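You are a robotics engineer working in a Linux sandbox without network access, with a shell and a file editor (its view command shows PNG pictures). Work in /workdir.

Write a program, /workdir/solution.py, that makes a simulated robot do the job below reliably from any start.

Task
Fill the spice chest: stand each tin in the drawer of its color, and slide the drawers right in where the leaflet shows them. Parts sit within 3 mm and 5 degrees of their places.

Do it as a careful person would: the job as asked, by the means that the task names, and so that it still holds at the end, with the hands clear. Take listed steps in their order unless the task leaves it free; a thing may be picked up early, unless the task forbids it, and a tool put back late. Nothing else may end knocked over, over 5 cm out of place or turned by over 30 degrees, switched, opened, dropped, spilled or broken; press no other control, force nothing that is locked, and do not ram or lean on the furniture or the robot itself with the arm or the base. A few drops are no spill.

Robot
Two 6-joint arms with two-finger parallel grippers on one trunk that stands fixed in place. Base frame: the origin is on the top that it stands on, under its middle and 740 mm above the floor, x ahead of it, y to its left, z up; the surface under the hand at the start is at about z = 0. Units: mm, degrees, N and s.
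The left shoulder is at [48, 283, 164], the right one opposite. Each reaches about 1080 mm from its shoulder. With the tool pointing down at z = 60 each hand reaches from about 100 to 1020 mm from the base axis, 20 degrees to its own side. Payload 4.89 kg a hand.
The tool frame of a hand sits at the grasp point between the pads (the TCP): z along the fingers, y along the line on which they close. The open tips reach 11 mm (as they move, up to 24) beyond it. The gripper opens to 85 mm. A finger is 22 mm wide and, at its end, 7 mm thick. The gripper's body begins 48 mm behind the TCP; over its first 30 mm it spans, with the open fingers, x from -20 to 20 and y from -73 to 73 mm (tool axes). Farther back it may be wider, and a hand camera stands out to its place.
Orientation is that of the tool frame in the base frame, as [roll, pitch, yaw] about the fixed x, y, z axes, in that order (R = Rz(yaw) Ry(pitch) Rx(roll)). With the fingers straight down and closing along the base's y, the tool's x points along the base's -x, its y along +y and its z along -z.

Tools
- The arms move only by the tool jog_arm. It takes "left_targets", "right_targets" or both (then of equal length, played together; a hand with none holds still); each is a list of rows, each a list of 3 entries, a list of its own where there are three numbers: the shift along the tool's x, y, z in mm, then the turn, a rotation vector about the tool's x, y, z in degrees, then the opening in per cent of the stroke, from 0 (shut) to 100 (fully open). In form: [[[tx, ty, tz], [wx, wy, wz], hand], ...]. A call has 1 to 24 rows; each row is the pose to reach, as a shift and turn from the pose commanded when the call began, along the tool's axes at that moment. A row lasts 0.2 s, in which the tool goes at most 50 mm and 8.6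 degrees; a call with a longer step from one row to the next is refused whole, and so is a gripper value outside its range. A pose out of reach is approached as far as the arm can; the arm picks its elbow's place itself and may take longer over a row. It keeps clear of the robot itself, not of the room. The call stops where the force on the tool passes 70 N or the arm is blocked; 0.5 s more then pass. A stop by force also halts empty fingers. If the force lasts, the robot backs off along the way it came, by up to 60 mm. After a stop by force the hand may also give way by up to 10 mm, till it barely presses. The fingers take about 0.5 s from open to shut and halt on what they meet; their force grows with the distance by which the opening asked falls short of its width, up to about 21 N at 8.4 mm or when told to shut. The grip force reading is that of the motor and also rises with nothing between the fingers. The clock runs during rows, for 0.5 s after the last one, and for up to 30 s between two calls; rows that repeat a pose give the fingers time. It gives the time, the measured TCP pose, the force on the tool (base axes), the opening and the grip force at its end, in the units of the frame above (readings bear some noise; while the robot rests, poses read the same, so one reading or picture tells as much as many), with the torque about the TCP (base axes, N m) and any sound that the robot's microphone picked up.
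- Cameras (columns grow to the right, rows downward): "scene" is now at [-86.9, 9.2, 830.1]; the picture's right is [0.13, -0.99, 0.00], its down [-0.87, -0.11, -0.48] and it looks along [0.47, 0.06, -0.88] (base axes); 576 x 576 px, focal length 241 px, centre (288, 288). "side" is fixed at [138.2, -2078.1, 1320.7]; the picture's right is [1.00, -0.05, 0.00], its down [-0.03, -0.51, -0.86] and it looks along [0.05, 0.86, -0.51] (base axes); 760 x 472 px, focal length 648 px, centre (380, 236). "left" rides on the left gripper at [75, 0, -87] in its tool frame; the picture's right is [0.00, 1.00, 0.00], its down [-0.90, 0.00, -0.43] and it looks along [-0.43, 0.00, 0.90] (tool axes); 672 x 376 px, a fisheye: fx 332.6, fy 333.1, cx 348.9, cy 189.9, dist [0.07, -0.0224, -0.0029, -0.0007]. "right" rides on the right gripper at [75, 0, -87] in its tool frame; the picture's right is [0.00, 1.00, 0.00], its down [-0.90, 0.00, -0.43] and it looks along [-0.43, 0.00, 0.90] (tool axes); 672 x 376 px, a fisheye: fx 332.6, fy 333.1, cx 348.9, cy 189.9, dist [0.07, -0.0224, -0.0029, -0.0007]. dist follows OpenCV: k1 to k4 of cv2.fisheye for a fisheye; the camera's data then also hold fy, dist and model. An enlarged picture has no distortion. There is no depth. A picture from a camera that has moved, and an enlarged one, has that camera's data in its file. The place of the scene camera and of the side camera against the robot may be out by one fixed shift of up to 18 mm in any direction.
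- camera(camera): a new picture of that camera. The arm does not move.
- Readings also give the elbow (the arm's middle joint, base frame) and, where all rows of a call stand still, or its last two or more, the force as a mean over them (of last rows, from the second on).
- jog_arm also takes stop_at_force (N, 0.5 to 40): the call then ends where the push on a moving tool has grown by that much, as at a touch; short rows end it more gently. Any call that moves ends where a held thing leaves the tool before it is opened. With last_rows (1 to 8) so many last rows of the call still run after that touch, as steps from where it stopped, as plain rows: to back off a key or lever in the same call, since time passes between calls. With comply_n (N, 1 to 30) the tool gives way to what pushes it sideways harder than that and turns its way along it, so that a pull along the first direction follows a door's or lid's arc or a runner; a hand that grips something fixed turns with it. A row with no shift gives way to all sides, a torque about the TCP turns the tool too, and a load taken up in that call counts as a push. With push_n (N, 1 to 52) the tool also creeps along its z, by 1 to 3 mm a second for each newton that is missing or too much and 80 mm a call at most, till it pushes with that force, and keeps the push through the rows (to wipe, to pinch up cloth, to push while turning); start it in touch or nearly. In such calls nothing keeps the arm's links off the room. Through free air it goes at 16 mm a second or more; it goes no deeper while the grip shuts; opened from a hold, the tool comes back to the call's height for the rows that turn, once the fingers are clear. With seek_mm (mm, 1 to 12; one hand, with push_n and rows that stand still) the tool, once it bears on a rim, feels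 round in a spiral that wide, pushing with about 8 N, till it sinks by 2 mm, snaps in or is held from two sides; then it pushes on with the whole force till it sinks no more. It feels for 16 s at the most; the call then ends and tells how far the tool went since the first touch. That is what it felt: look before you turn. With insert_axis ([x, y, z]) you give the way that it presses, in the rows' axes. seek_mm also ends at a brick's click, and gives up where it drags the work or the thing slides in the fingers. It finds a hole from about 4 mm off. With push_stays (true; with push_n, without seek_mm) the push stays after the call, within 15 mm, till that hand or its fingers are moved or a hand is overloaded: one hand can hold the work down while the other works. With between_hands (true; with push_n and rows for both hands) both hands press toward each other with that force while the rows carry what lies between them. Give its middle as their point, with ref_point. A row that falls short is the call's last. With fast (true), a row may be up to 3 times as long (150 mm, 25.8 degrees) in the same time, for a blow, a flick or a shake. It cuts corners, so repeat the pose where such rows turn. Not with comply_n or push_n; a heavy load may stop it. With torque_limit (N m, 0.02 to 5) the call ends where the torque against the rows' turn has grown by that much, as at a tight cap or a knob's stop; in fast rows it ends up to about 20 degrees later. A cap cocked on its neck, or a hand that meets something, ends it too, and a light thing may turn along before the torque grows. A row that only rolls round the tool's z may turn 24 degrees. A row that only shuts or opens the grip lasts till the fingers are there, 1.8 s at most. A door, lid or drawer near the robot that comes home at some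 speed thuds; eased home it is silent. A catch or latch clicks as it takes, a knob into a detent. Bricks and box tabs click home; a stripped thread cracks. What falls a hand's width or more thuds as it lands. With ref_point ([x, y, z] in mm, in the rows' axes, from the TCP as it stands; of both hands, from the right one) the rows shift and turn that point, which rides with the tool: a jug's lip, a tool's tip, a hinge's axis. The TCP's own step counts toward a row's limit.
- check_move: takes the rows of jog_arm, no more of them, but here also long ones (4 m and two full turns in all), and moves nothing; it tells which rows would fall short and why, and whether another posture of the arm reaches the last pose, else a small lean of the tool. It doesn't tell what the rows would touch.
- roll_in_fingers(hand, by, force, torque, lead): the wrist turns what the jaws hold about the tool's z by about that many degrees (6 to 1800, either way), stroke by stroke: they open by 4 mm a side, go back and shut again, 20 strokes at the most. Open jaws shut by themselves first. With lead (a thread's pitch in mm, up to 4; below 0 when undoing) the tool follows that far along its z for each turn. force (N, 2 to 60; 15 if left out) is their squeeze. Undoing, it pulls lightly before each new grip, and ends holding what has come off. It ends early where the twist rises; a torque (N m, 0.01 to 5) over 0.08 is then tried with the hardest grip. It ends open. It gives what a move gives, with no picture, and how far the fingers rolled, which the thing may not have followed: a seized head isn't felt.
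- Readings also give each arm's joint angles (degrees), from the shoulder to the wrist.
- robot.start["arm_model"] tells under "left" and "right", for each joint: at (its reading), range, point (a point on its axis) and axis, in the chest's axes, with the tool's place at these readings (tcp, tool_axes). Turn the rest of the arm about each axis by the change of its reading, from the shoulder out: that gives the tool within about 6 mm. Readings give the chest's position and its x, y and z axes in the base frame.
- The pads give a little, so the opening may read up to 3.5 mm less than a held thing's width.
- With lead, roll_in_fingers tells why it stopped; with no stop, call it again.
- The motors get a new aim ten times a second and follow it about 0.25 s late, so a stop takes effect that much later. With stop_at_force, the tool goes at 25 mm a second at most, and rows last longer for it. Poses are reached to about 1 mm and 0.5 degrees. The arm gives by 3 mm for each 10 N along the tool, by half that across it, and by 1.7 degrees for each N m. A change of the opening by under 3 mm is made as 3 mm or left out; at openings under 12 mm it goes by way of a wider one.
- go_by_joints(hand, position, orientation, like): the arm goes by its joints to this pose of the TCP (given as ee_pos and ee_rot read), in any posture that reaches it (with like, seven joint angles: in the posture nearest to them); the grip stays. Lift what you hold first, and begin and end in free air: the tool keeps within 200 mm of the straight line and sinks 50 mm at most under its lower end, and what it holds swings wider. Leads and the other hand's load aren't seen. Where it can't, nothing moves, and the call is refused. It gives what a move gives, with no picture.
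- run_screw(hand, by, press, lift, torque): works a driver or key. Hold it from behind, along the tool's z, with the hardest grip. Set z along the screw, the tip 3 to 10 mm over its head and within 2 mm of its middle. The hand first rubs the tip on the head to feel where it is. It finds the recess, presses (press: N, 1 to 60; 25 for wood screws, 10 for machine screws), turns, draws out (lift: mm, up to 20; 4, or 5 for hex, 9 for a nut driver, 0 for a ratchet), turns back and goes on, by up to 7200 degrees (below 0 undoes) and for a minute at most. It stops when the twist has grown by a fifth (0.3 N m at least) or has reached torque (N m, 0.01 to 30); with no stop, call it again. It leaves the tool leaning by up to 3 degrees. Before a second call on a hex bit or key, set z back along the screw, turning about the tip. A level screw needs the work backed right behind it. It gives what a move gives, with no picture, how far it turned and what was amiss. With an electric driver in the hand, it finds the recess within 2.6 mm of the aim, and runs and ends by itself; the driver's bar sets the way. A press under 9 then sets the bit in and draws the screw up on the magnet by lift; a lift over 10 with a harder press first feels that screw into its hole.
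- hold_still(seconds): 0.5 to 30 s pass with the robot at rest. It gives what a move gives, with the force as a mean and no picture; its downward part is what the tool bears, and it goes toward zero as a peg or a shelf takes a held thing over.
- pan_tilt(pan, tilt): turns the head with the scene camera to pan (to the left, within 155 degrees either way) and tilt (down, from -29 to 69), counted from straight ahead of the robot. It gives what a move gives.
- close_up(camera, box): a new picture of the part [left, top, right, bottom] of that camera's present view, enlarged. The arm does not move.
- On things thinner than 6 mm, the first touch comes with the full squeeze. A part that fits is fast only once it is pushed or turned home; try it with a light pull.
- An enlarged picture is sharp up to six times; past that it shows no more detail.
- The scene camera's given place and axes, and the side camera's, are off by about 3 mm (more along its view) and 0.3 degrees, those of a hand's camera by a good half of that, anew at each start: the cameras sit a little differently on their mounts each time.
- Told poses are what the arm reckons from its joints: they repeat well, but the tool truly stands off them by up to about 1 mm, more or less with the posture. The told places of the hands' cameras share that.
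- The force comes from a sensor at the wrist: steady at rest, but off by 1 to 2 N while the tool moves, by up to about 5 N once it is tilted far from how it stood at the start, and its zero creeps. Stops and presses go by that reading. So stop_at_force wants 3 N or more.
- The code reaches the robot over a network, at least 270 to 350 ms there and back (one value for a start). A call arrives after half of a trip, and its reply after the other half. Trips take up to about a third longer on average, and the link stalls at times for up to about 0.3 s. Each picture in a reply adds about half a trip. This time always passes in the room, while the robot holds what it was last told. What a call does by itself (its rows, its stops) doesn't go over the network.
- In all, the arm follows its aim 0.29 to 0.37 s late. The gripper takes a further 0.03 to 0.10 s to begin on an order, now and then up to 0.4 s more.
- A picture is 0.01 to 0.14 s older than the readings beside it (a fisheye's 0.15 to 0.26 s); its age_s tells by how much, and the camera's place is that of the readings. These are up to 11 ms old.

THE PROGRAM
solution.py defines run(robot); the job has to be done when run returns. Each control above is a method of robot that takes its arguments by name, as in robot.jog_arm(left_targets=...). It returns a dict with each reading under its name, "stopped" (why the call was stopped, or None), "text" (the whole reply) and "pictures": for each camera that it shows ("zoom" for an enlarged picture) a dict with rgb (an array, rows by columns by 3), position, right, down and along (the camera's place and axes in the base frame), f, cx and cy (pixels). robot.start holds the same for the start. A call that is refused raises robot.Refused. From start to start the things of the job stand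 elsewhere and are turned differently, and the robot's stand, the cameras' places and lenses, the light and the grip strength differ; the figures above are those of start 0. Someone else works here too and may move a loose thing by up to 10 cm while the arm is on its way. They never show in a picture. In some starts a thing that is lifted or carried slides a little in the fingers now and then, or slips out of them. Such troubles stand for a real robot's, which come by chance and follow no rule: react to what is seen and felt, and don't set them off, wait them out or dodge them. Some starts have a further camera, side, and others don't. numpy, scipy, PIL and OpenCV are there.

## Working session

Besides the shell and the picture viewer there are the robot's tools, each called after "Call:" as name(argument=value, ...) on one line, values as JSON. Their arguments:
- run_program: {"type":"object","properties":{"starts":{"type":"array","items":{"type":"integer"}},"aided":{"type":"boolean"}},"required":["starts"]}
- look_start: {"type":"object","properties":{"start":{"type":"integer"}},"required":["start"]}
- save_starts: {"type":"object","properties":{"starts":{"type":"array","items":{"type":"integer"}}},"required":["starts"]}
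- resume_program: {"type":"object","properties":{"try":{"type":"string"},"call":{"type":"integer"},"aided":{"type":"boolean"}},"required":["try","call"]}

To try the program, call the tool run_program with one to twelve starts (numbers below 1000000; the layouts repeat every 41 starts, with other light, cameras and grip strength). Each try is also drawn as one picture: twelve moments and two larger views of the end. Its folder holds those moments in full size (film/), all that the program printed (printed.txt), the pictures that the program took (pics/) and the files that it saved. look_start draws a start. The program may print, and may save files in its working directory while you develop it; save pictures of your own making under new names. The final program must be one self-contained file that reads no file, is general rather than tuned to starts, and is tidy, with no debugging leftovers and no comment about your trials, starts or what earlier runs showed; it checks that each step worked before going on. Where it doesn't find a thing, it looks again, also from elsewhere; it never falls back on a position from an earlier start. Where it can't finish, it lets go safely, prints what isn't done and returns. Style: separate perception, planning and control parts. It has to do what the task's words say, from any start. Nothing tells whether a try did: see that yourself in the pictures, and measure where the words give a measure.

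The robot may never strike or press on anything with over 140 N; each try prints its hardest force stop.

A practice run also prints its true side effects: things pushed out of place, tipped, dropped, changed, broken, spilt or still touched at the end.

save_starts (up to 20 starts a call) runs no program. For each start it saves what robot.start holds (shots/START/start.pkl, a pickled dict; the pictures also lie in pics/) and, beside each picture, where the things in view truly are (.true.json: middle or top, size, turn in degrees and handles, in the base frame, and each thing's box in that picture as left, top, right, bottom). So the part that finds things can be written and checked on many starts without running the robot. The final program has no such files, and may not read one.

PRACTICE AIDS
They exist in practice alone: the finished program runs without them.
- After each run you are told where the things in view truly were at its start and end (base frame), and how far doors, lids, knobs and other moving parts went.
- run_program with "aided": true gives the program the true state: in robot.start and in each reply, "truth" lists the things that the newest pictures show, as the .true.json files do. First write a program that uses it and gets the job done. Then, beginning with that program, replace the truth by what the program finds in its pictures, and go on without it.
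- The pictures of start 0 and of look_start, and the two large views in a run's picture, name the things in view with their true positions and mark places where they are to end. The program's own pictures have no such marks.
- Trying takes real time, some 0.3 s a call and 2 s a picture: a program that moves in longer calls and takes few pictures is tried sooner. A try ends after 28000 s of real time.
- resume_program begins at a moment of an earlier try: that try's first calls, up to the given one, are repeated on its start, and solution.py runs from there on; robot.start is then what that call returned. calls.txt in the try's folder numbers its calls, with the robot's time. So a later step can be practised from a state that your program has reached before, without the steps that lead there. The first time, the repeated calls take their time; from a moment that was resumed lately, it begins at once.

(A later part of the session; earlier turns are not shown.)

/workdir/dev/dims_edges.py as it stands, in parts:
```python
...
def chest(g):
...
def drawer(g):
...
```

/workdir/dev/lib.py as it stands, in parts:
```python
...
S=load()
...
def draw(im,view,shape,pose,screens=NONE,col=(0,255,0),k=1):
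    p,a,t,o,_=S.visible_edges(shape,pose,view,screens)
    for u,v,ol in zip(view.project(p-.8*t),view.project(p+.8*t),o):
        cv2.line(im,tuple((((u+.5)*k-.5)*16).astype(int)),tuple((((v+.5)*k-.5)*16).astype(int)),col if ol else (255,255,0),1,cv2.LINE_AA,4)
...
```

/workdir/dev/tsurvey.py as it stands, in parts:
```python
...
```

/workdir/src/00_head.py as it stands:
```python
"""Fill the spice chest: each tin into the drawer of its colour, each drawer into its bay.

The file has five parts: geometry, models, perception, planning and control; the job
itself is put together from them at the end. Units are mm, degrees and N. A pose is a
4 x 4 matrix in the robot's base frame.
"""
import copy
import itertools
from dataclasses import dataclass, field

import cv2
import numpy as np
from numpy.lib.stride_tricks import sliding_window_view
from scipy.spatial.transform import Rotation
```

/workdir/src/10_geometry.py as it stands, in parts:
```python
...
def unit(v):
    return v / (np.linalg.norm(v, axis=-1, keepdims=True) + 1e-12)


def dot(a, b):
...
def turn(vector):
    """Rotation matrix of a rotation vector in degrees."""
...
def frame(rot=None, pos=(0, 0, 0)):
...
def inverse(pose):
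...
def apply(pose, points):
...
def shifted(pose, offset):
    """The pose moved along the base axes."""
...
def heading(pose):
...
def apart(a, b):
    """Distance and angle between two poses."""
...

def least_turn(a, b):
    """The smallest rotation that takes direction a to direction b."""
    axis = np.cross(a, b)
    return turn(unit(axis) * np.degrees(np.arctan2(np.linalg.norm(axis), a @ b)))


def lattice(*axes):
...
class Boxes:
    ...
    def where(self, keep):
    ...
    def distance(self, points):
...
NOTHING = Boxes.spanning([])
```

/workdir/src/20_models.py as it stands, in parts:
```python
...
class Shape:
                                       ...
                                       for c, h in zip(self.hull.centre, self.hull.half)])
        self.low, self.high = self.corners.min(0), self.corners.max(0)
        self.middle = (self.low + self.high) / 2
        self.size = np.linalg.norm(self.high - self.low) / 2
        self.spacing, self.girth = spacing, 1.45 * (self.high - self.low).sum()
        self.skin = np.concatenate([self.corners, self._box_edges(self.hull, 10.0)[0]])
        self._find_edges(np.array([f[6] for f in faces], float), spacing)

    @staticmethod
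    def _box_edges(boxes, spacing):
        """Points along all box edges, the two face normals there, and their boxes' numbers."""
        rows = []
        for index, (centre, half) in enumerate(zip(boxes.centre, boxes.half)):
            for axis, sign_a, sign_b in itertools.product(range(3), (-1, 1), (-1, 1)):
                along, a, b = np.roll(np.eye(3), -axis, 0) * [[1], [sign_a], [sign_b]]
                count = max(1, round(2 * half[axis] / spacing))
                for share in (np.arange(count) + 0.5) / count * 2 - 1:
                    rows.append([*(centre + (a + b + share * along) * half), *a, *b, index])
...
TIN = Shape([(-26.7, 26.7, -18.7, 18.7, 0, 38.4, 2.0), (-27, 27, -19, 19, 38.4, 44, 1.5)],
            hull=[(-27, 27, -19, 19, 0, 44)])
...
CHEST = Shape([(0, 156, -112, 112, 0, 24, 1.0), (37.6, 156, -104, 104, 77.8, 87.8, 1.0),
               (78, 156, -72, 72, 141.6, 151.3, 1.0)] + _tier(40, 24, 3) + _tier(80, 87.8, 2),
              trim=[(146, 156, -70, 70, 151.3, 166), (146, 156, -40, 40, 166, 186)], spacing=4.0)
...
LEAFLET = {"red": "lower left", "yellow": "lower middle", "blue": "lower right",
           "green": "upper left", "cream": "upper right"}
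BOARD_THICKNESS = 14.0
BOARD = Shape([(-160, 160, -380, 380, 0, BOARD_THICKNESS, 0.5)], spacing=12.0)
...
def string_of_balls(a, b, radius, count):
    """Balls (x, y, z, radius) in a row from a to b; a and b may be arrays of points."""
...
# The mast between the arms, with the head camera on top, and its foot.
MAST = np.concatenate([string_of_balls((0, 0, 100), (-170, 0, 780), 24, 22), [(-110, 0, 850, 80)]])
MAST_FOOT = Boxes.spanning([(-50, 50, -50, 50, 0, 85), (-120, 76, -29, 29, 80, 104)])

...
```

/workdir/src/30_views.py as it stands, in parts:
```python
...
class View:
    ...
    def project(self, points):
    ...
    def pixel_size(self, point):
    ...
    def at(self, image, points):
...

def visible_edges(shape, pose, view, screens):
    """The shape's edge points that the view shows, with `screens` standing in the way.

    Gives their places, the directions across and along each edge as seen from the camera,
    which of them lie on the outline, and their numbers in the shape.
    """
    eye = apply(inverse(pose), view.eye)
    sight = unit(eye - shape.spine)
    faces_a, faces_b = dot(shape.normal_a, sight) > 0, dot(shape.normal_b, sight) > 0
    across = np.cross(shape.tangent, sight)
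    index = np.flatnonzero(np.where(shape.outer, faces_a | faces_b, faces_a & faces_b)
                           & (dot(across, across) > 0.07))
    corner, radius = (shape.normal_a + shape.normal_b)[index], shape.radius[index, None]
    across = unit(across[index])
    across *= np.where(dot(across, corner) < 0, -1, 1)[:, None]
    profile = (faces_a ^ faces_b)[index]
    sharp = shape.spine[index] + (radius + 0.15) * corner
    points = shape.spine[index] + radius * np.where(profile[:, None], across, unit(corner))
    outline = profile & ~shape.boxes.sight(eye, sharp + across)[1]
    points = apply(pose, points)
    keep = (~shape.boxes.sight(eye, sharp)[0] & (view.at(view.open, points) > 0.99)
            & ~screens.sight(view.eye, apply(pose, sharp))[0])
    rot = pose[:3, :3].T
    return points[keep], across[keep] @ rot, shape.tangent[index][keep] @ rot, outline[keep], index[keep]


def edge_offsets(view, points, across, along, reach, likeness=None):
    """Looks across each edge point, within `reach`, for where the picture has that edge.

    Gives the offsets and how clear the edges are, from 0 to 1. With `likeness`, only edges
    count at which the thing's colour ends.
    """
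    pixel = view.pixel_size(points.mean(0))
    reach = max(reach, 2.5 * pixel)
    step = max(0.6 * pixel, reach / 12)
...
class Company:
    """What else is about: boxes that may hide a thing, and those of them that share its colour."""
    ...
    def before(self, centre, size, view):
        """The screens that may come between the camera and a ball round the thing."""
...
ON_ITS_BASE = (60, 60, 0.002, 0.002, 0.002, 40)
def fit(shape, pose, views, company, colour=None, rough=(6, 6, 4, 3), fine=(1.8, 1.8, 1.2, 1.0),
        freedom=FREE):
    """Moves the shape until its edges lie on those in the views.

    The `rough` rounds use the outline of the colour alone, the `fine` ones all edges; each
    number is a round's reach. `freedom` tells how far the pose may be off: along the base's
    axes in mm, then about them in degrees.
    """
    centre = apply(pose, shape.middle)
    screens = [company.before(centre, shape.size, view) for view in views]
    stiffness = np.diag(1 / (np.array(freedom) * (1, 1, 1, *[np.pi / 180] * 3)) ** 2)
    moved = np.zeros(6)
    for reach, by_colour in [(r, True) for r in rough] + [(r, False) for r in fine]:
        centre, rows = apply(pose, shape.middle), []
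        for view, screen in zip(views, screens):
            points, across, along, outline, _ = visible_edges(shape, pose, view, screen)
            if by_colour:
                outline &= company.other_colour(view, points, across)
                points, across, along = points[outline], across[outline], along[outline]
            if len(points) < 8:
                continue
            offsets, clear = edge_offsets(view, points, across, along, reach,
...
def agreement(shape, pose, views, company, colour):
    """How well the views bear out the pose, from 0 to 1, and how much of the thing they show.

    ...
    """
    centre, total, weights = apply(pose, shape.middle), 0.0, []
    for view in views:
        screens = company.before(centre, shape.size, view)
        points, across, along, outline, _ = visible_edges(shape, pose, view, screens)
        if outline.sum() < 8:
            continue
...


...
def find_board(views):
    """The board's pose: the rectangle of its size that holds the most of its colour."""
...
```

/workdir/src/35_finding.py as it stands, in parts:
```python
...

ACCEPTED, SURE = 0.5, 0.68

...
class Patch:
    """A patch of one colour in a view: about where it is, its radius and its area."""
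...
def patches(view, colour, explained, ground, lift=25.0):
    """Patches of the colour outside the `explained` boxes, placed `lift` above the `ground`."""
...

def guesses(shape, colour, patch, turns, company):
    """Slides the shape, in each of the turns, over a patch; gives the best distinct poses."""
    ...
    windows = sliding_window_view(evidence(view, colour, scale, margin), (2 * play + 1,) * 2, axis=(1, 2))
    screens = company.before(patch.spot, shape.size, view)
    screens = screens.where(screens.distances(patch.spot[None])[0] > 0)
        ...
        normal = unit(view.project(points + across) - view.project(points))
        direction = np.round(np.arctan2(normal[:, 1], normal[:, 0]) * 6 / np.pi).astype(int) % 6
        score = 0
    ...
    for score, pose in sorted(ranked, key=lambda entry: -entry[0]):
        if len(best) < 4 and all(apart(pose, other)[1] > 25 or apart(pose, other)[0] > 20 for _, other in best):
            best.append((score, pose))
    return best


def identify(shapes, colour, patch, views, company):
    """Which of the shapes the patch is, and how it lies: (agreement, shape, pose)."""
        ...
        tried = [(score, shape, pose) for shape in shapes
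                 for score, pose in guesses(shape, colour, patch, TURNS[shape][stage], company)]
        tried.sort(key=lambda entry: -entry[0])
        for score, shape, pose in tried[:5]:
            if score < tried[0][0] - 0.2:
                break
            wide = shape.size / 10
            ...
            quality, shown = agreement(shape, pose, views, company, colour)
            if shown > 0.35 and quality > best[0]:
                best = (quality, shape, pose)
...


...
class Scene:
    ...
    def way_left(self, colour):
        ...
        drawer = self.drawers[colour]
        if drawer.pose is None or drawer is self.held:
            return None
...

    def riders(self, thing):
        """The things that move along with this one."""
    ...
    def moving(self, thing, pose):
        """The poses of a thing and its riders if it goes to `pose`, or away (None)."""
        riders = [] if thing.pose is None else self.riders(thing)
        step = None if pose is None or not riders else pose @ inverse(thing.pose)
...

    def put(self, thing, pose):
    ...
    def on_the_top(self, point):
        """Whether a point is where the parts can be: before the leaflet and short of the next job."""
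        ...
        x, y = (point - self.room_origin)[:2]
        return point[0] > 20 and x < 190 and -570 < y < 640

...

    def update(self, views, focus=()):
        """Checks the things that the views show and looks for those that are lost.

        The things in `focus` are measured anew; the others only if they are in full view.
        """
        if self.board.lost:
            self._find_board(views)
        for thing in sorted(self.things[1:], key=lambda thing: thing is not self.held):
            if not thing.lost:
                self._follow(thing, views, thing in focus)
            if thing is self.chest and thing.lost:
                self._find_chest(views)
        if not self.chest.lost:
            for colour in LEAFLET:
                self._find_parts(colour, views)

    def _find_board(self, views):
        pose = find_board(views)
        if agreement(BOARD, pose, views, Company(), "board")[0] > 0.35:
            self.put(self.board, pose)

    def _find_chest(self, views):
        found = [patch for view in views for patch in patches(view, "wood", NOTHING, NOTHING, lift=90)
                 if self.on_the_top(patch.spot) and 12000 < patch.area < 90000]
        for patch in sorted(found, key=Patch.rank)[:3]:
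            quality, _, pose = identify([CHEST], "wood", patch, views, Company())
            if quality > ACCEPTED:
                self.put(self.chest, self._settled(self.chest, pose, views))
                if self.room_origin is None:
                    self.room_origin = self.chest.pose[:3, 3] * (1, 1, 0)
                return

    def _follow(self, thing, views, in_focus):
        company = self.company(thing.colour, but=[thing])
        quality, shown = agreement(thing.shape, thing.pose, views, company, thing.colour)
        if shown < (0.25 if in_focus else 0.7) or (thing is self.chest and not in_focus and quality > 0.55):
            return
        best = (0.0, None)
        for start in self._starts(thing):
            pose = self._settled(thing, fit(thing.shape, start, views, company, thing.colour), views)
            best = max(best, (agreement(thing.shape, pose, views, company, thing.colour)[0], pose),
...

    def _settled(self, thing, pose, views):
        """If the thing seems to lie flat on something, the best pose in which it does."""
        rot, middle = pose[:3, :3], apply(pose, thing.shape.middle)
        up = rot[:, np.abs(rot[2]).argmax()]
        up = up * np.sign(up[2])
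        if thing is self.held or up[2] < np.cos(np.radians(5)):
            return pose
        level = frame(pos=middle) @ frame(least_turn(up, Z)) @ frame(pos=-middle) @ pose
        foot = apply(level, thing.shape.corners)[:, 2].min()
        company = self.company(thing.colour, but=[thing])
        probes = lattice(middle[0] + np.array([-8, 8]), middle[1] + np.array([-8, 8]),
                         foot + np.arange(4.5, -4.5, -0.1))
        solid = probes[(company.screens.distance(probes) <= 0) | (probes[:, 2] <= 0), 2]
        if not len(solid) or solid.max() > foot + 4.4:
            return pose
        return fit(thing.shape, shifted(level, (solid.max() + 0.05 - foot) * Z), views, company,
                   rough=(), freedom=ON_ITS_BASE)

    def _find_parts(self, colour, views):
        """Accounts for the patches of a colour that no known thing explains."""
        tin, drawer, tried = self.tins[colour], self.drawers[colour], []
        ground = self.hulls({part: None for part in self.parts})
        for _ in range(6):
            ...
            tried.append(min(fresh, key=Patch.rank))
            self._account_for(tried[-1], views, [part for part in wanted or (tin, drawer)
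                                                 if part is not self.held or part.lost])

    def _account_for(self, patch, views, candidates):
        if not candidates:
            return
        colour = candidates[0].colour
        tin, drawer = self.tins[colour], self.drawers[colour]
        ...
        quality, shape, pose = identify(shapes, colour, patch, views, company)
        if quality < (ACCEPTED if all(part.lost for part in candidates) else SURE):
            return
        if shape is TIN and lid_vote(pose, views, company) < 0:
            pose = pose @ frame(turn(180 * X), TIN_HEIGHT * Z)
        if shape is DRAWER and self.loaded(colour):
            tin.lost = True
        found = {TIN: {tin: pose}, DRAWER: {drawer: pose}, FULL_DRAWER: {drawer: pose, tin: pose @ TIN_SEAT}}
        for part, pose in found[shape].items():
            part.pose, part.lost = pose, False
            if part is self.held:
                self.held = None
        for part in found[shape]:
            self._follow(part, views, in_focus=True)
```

View /tmp/a.png

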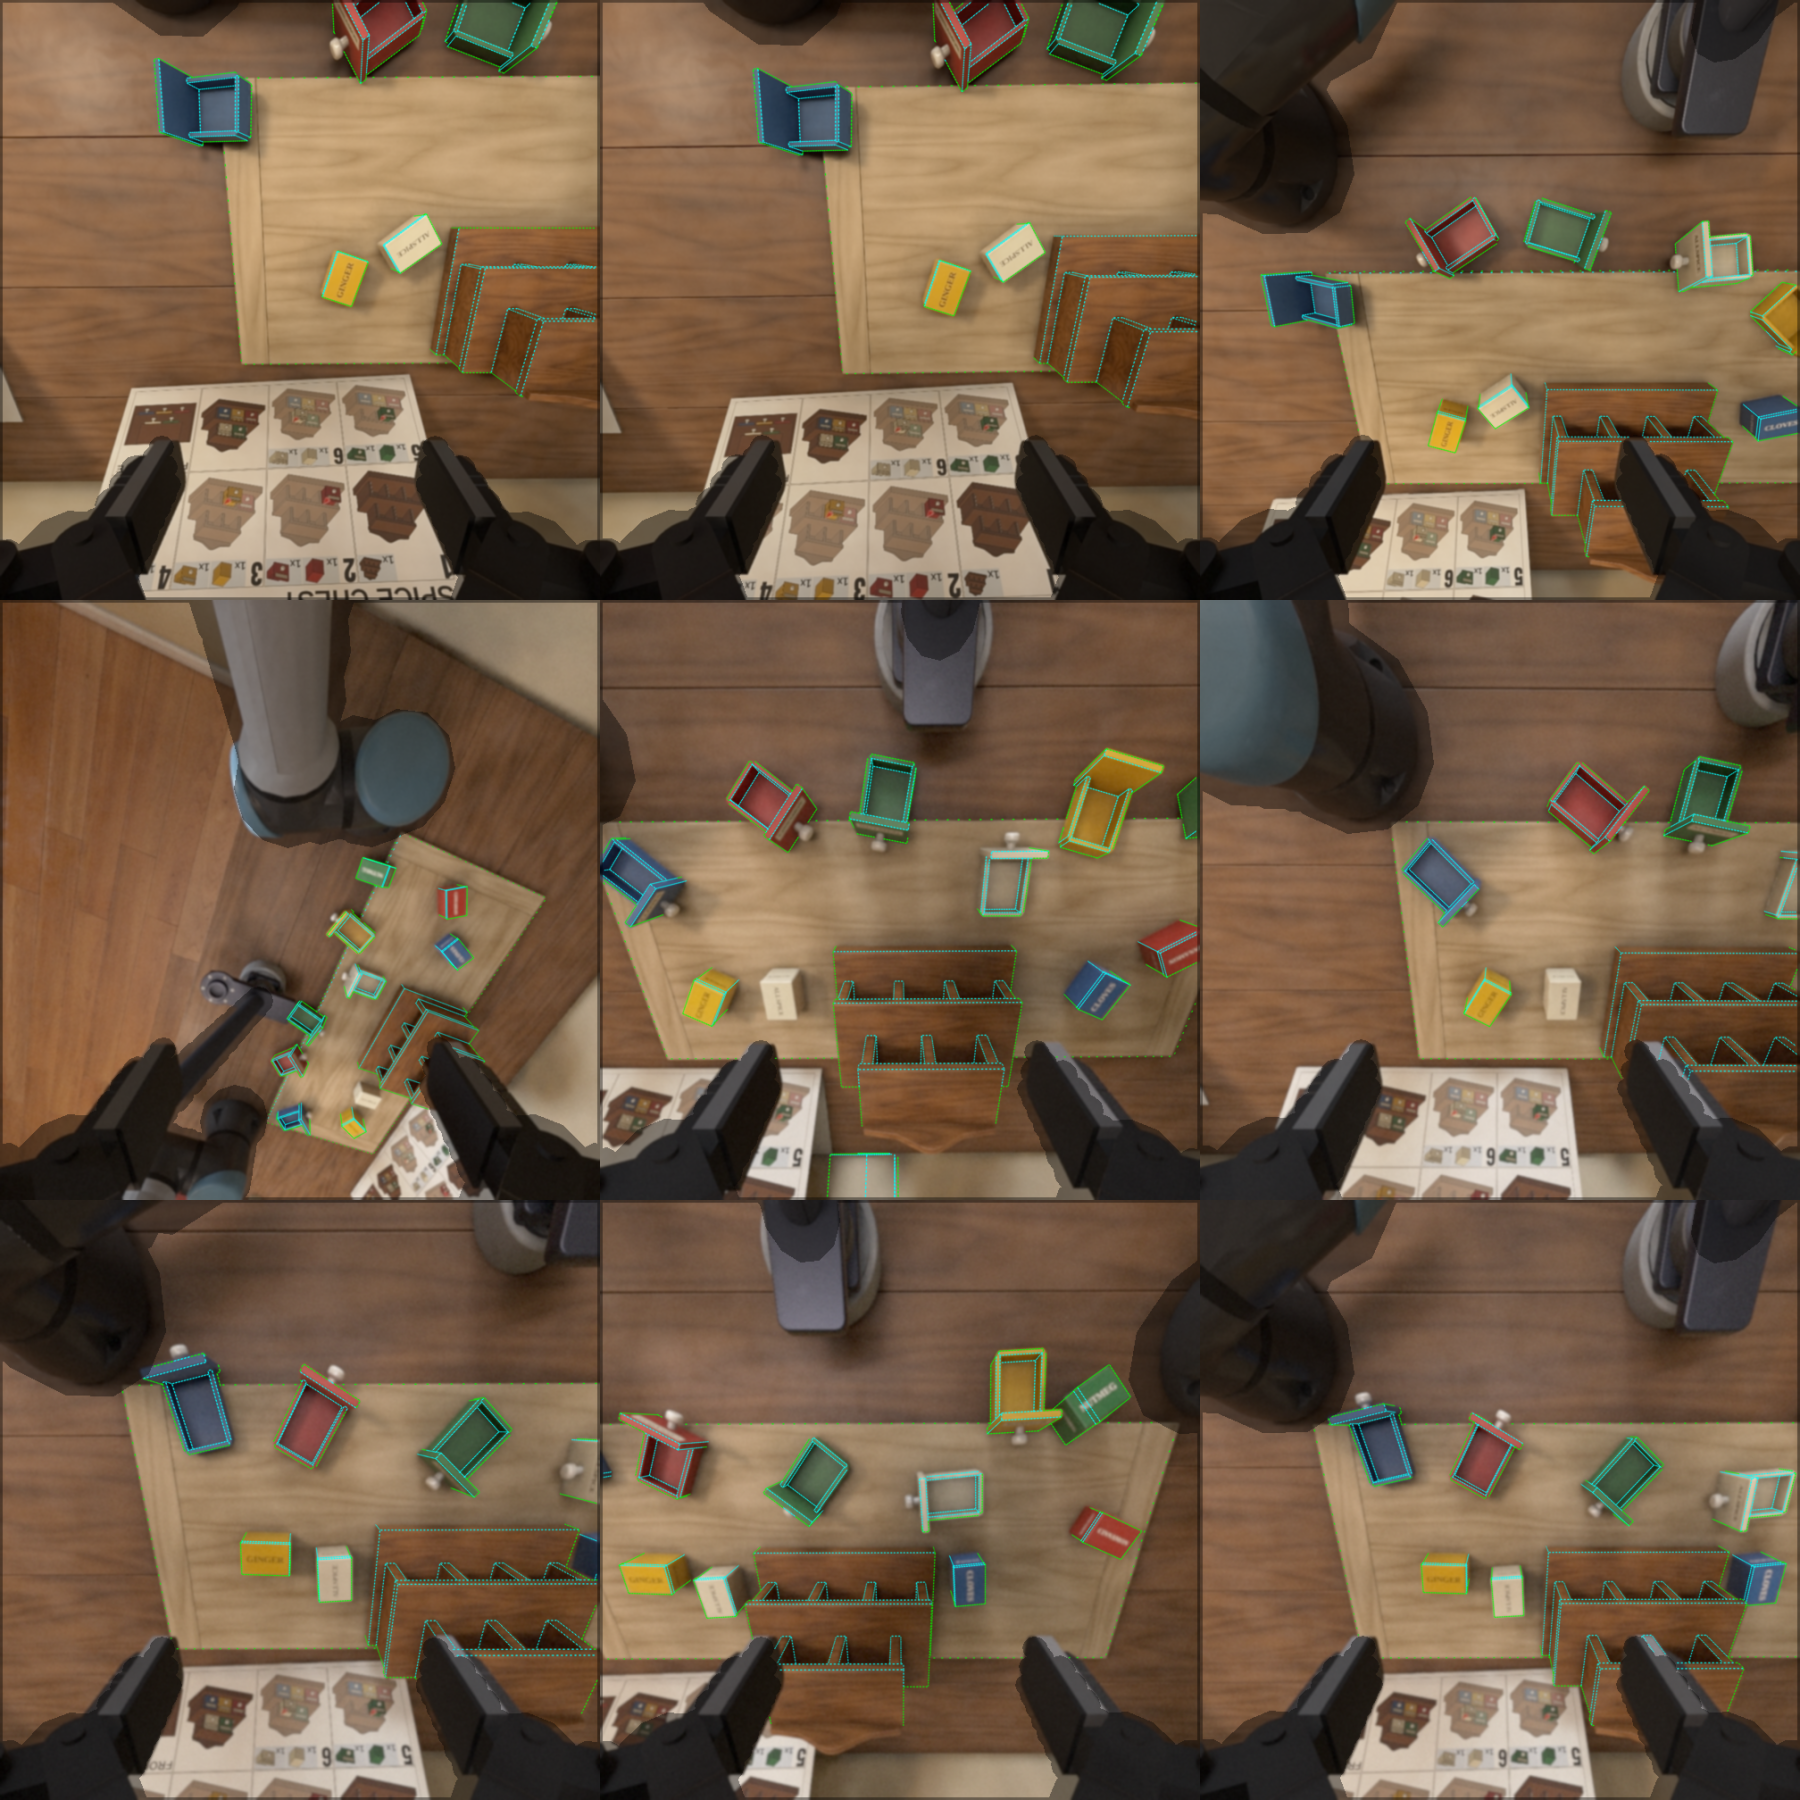

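```bash
cd /workdir && python3 - <<'E'
s=open('src/30_views.py').read()
a=s.index("def visible_edges"); b=s.index("def edge_offsets")
s=s[:a]+'''def edges_facing(shape, eye):
    """The edge points that the shape turns to an eye, all in the shape's own frame.

    Gives their places, the directions across and along each edge as seen from the eye, which
    of them lie on the outline, and points just clear of the surface there.
    """
    sight = unit(eye - shape.spine)
    faces_a, faces_b = dot(shape.normal_a, sight) > 0, dot(shape.normal_b, sight) > 0
    across = np.cross(shape.tangent, sight)
    index = np.flatnonzero(np.where(shape.outer, faces_a | faces_b, faces_a & faces_b)
                           & (dot(across, across) > 0.07))
    corner = shape.normal_a + shape.normal_b
    clear = shape.spine + (shape.radius[:, None] + 0.15) * corner
    index = index[~shape.boxes.sight(eye, clear[index])[0]]
    corner, clear, across = corner[index], clear[index], unit(across[index])
    across *= np.where(dot(across, corner) < 0, -1, 1)[:, None]
    outline = (faces_a ^ faces_b)[index]
    points = shape.spine[index] + shape.radius[index, None] * np.where(outline[:, None], across, unit(corner))
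    outline[outline] = ~shape.boxes.sight(eye, (clear + across)[outline])[1]
    return points, across, shape.tangent[index], outline, clear


def visible_edges(shape, pose, view, screens):
    """Those edge points that the view shows past the robot and the `screens`, in the base frame."""
    points, across, along, outline, clear = edges_facing(shape, apply(inverse(pose), view.eye))
    points, rot = apply(pose, points), pose[:3, :3].T
    keep = view.at(view.open, points) > 0.99
    keep[keep] = ~screens.sight(view.eye, apply(pose, clear[keep]))[0]
    return points[keep], across[keep] @ rot, along[keep] @ rot, outline[keep]


'''+s[b:]
s=s.replace("points, across, along, outline, _ = visible_edges","points, across, along, outline = visible_edges")
s=s.replace('''    screens = [company.before(centre, shape.size, view) for view in views]
''','''    views = [view for view in views if view.may_show(centre, shape.size)]
    screens = [company.before(centre, shape.size, view) for view in views]
''')
s=s.replace('''    for view in views:
        screens = company.before(centre, shape.size, view)
''','''    for view in [view for view in views if view.may_show(centre, shape.size)]:
        screens = company.before(centre, shape.size, view)
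''')
s=s.replace('''    @staticmethod
    def read(''','''    def may_show(self, centre, size):
        half = np.array(self.open.shape[::-1]) / 2
        return np.all(np.abs(self.project(centre) - half) < half + 0.8 * size / self.pixel_size(centre))

    @staticmethod
    def read(''')
open('src/30_views.py','w').write(s)

s=open('src/35_finding.py').read()
s=s.replace('''def guesses(shape, colour, patch, turns, company):''','''@functools.cache
def template(shape, direction):
    points, across, _, outline, _ = edges_facing(shape, shape.middle + 300 * unit(np.array(direction)))
    return points[::2] - shape.middle, across[::2], outline[::2]


def guesses(shape, colour, patch, turns):''')
a=s.index("    screens = company.before(patch.spot"); b=s.index("        direction = np.round(")
s=s[:a]+'''    ranked = []
    for rot in turns:
        points, across, outline = template(shape, tuple(np.round(7 * unit(view.eye - patch.spot) @ rot)))
        pose = frame(rot, patch.spot - rot @ shape.middle)
        points = patch.spot + points @ rot.T
        middle = view.project(points)
        normal = unit(view.project(points + across @ rot.T) - middle)
        middle = (middle + 0.5) * scale - 0.5
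'''+s[b:]
s=s.replace("TURNS[shape][stage], company)]","TURNS[shape][stage])]")
s=s.replace('''        if len(best) < 4 and all(apart(pose, other)[1] > 25 or apart(pose, other)[0] > 20 for _, other in best):
            best.append((score, pose))
    return best''','''        if len(best) < 4 and not any(close(pose, other, 20, 25) for _, other in best):
            best.append((score, pose))
    return best''')
s=s.replace("if shown > 0.35 and quality","if shown > 0.6 and quality")
s=s.replace("return point[0] > 20 and x < 190 and -570 < y < 640","return point[0] > 20 and x < 190 and -570 < y < 640 and point[2] < 150")
s=s.replace("        if quality < (ACCEPTED if all(part.lost for part in candidates) else SURE):\n            return\n","""        if quality < (ACCEPTED if all(part.lost for part in candidates) else SURE):
            return
        skin = apply(pose, shape.skin)
        gap = min(skin[:, 2].min(), company.screens.distance(skin).min())
        if abs(gap) > 12 or not self.on_the_top(apply(pose, shape.middle)):
            return
""")
a=s.index("    def _settled"); b=s.index("    def _find_parts")
s=s[:a]+'''    def _settled(self, thing, pose, views):
        """If the thing seems to lie flat on something, the best pose in which it does."""
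        rot, middle = pose[:3, :3], apply(pose, thing.shape.middle)
        up = rot[:, np.abs(rot[2]).argmax()]
        up = up * np.sign(up[2])
        if thing is self.held or up[2] < np.cos(np.radians(7)):
            return pose
        level = frame(pos=middle) @ frame(least_turn(up, Z)) @ frame(pos=-middle) @ pose
        foot = apply(level, thing.shape.corners)[:, 2].min()
        company = self.company(thing.colour, but=[thing, *self.riders(thing)])
        probes = middle * (1, 1, 0) + lattice((-8, 8), (-8, 8), foot + np.arange(9, -8, -0.1))
        solid = probes[(company.screens.distance(probes) <= 0) | (probes[:, 2] <= 0), 2]
        if not len(solid) or solid.max() > foot + 8.9:
            return pose
        sight = min((view.eye - middle for view in views), key=np.linalg.norm)
        company = self.company(thing.colour, but=[thing])
        level = fit(thing.shape, shifted(level, (solid.max() + 0.05 - foot) * sight / sight[2]), views,
                    company, rough=(), fine=(2.5, 1.8, 1.2, 1.0), freedom=ON_ITS_BASE)
        free, flat = (agreement(thing.shape, p, views, company, thing.colour)[0] for p in (pose, level))
        return level if flat > free - 0.1 or thing is self.chest else pose

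'''+s[b:]
s=s.replace("riders = [] if thing.pose is None else self.riders(thing)","riders = self.riders(thing)")
s=s.replace("if drawer.pose is None or drawer is self.held:","if drawer.pose is None or drawer is self.held or self.chest.pose is None:")
open('src/35_finding.py','w').write(s)
s=open('src/10_geometry.py').read()
s=s.replace('''def least_turn''','''def close(a, b, distance, angle):
    return bool(np.all(np.less(apart(a, b), (distance, angle))))


def least_turn''')
s=s.replace("    return v / (np.linalg.norm(v, axis=-1, keepdims=True) + 1e-12)","    return v / (np.sqrt(dot(v, v))[..., None] + 1e-12)")
open('src/10_geometry.py','w').write(s)
s=open('src/00_head.py').read()
s=s.replace("import itertools","import functools\nimport itertools")
open('src/00_head.py','w').write(s)
s=open('src/20_models.py').read()
s=s.replace("MAST = np.concatenate([string_of_balls((0, 0, 100), (-170, 0, 780), 24, 22), [(-110, 0, 850, 80)]])","MAST = np.concatenate([string_of_balls((0, 0, 100), (-170, 0, 780), 24, 22),\n                       [(-110, 0, 850, 80), (0, 0, 15, 50), (45, 0, 90, 30)]])")
open('src/20_models.py','w').write(s)
s=open('dev/lib.py').read()
s=s.replace("p,a,t,o,_=S.visible_edges","p,a,t,o=S.visible_edges")
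open('dev/lib.py','w').write(s)
E
python3 dev/tsurvey.py 0 3 7 12 18 30 31 35 40
```

```text
0 R 5.7 [-0.2 -0.4 -0.1] blue drawer [ 0.6 -1.6 -1. ] -1 13/19 q0.77,0.82
0 L 4.8 [ 0.  -1.2 -0.2] 
3 R 2.7 [-1.3  1.   0.3] LOST yellow drawer; LOST red tin; LOST green tin
3 L 9.2 [ 1.4 -0.2 -0. ] chest [ 3.1  0.4 -0. ] 0 0/0 q0.64,0.77
7 R 4.5 [-0.   0.1 -0.1] blue drawer [14.5  0.6 -6.1] -178 15/0 q0.64,0.83
7 L 4.4 [-0.3 -1.  -0.3] 
12 R 5.4 [ 2.2 -1.  -0.2] board [ 3.6 -0.6  0. ] -0 0/0 q0.82,0.82; chest [ 4.4 -1.2  0. ] -0 0/0 q0.66,0.61
12 L 7.8 [ 0.8 -1.  -0.1] chest [-4.   4.8 10. ] -2 5/0 q0.59,1.02
18 R 5.7 [ 0.7  2.  -0.3] 
18 L 6.8 [-0.3 -0.1  0.1] 
30 R 6.3 [ 0.4 -0.  -0.2] 
30 L 5.7 [ 1.7  0.4 -0.2] chest [ 3.5  0.1 -0. ] -0 0/0 q0.70,0.61
31 R 4.4 [ 0.6 -0.1 -0.3] 
31 L 8.5 [-1.5 -1.5 -0.3] green tin [-3.4 -1.1 -4. ] 1 32/31 q0.86,1.55
35 R 4.5 [ 0.8  0.2 -0.2] 
35 L 4.6 [ 0.6 -0.9 -0.2] cream drawer [-0.6 -1.2 -0.3] -0 11/15 q0.73,1.15; blue tin [2.6 1.  4.3] 7 53/0 q0.59,1.40
40 R 3.9 [ 0.1  1.  -0.2] yellow drawer [-0.3  0.6  3.5] 0 13/12 q0.89,1.15; green tin [-1.6 -5.4 14.1] -9 37/24 q0.82,1.28
40 L 4.1 [ 1.  -0.6 -0.3] green tin [ 0.5 -0.8 -1.4] -5 25/24 q0.79,1.37
```

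```bash
cd /workdir && python3 - <<'E'
s=open('src/30_views.py').read()
s=s.replace("""    keep[keep] = ~screens.sight(view.eye, apply(pose, clear[keep]))[0]
""","""    keep[keep] = ~screens.sight(view.eye, points[keep] + 4 * unit(view.eye - points[keep]))[0]
""").replace("    points, across, along, outline, clear = edges_facing","    points, across, along, outline = edges_facing").replace("    return points, across, shape.tangent[index], outline, clear","    return points, across, shape.tangent[index], outline")
s=s.replace('''the eye, which
    of them lie on the outline, and points just clear of the surface there.''','''the eye, and
    which of them lie on the outline.''')
open('src/30_views.py','w').write(s)
s=open('src/35_finding.py').read()
s=s.replace("points, across, _, outline, _ = edges_facing","points, across, _, outline = edges_facing")
s=s.replace("ACCEPTED, SURE = 0.5, 0.68","ACCEPTED, SURE = 0.52, 0.72")
s=s.replace("if len(best) < 4 and","if len(best) < 6 and").replace("""        for score, shape, pose in tried[:5]:
            if score < tried[0][0] - 0.2:
""","""        for score, shape, pose in tried[:8]:
            if score < tried[0][0] - (0.1 if best[0] > SURE else 0.3):
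""")
a=s.index("    def update("); b=s.index("    def _settled")
s=s[:a]+'''    def update(self, views, focus=()):
        """Checks the things that the views show and looks for those that are lost.

        The things in `focus` are measured anew; the others only if they are in full view.
        """
        if self.board.lost:
            self._find_board(views)
        if not self.chest.lost:
            self._follow_chest(views, self.chest in focus)
        if self.chest.lost:
            self._find_chest(views)
        if self.board.lost or self.chest.lost:
            return
        quality = {}
        for part in sorted(self.parts, key=lambda part: part is not self.held):
            if not part.lost:
                quality[part] = self._follow(part, views, part in focus)
        doubtful = {part: value for part, value in quality.items() if value < SURE}
        for part in doubtful:
            part.lost = True
        for colour in LEAFLET:
            self._find_parts(colour, views, doubtful)
        for part, value in doubtful.items():
            part.lost &= value < ACCEPTED

    def _find_board(self, views):
        pose = find_board(views)
        if agreement(BOARD, pose, views, Company(), "board")[0] > 0.35:
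            self.put(self.board, pose)

    def _find_chest(self, views):
        found = [patch for view in views for patch in patches(view, "wood", NOTHING, NOTHING, lift=90)
                 if self.on_the_top(patch.spot) and 12000 < patch.area < 90000]
        for patch in sorted(found, key=Patch.rank)[:3]:
            quality, _, pose = identify([CHEST], "wood", patch, views, Company())
            if quality > 0.4:
                upright = frame(turn(heading(pose) * Z), (*pose[:2, 3], BOARD_THICKNESS))
                if self._measure_chest(upright, views):
                    return

    def _follow_chest(self, views, in_focus):
        company = self.company("wood", but=[self.chest])
        quality, shown = agreement(CHEST, self.chest.pose, views, company, "wood")
        if shown > 0.3 and (in_focus or quality < 0.4):
            self.chest.lost = not self._measure_chest(self.chest.pose, views)

    def _measure_chest(self, pose, views):
        company = self.company("wood", but=[self.chest])
        pose = fit(CHEST, pose, views, company, "wood", rough=(12, 8, 5, 3), freedom=ON_ITS_BASE)
        if agreement(CHEST, pose, views, company, "wood")[0] < ACCEPTED:
            return False
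        self.put(self.chest, pose)
        if self.room_origin is None:
            self.room_origin = pose[:3, 3] * (1, 1, 0)
        return True

    def _follow(self, part, views, in_focus):
        """Fits a part near where it was and tells how well that went; 1 if it is not in view."""
        company = self.company(part.colour, but=[part])
        if agreement(part.shape, part.pose, views, company, part.colour)[1] < (0.25 if in_focus else 0.75):
            return 1.0
        best = (0.0, None)
        for start in self._starts(part):
            pose = self._settled(part, fit(part.shape, start, views, company, part.colour), views)
            best = max(best, (agreement(part.shape, pose, views, company, part.colour)[0], pose),
                       key=lambda entry: entry[0])
            if best[0] > SURE or not in_focus:
                break
        if best[0] > ACCEPTED:
            self.put(part, best[1])
        return best[0]

    def _starts(self, part):
        """Where to begin fitting: where it should be, then a little off that."""
        middle = frame(pos=part.shape.middle)
        axis, other = (Y, Z) if part is self.held else (Z, Y)
        for shift, angle in ((0 * X, 0), (5 * X, 0), (-5 * X, 0), (4 * other, 0), (-7 * other, 0),
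                             (0 * X, 12), (0 * X, -12)):
            yield part.pose @ middle @ frame(turn(angle * axis), shift) @ inverse(middle)

'''+s[b:]
s=s.replace("return level if flat > free - 0.1 or thing is self.chest else pose","return level if flat > free - 0.1 else pose")
s=s.replace("def _find_parts(self, colour, views):","def _find_parts(self, colour, views, doubtful):")
s=s.replace("""            self._account_for(tried[-1], views, [part for part in wanted or (tin, drawer)
                                                 if part is not self.held or part.lost])

    def _account_for(self, patch, views, candidates):
        if not candidates:
            return
""","""            candidates = [part for part in wanted or (tin, drawer) if part is not self.held]
            if candidates:
                self._account_for(tried[-1], views, candidates, doubtful)

    def _account_for(self, patch, views, candidates, doubtful):
""")
s=s.replace("""        if quality < (ACCEPTED if all(part.lost for part in candidates) else SURE):
            return
""","""        part = tin if shape is TIN else drawer
        if quality < (max(ACCEPTED, doubtful.get(part, 0) + 0.02) if part.lost else SURE):
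            return
""")
s=s.replace("""            if part is self.held:
                self.held = None
""","")
open('src/35_finding.py','w').write(s)
E
python3 dev/tsurvey.py 0 7 12 20 30 34 35 37 40
```

```text
0 R 4.7 [-0.2 -0.3 -0.1] blue drawer [ 0.6 -1.4 -0.4] -1 13/19 q0.75,0.87
0 L 4.6 [ 0.  -1.2 -0.2] 
7 R 3.7 [-0.1  0.2 -0.2] 
7 L 3.7 [-0.3 -1.1 -0.3] 
12 R 6.0 [ 2.2 -1.  -0.2] board [ 3.6 -0.6  0. ] -0 0/0 q0.82,0.82; chest [ 4.3 -0.2  0. ] 0 0/0 q0.72,0.99; yellow tin [ 3.1 -1.7  0. ] -0 0/0 q0.84,1.43
12 L 11.6 [ 1.1 -0.8 -0.2] green tin [ 0.7 -3.7  2.8] -3 18/17 q0.89,0.94; cream tin [ 0.8 -1.1  0. ] 0 0/0 q0.58,1.41
20 R 3.4 [ 0.7  0.  -0.2] 
20 L 3.2 [ 1.4 -1.  -0.2] 
30 R 6.2 [ 0.3 -0.1 -0.2] 
30 L 4.7 [ 1.8  0.5 -0.2] chest [3.2 0.7 0. ] -0 0/0 q0.72,0.95
34 R 4.1 [ 0.5 -0.  -0.2] 
34 L 3.4 [ 1.4  0.2 -0.1] 
35 R 4.5 [ 0.7  0.3 -0.2] blue drawer [ 2.1 -0.4 -4.4] -0 16/0 q0.75,0.82
35 L 7.2 [ 0.7 -0.7 -0.2] cream drawer [-0.6 -1.2 -0.3] -0 11/15 q0.73,1.15
37 R 5.2 [ 0.3  0.6 -0.2] 
37 L 5.8 [ 0.9 -2.2  0.1] board [ 1.7 -3.  -0. ] -0 0/0 q0.79,0.78; yellow drawer [ 1.7 -5.6 -1.4] -0 11/0 q0.78,0.84; red tin [ 0.6 -3.1  0. ] 1 0/0 q0.81,1.40
40 R 6.4 [ 0.2  1.1 -0.2] yellow drawer [-0.3  0.6  3.5] 0 13/12 q0.89,1.15; green tin [-1.6 -5.5 14.1] -9 37/24 q0.81,1.29
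40 L 6.3 [ 1.  -0.6 -0.3] green tin [ 0.5 -0.8 -1.4] -5 25/24 q0.78,1.41
```

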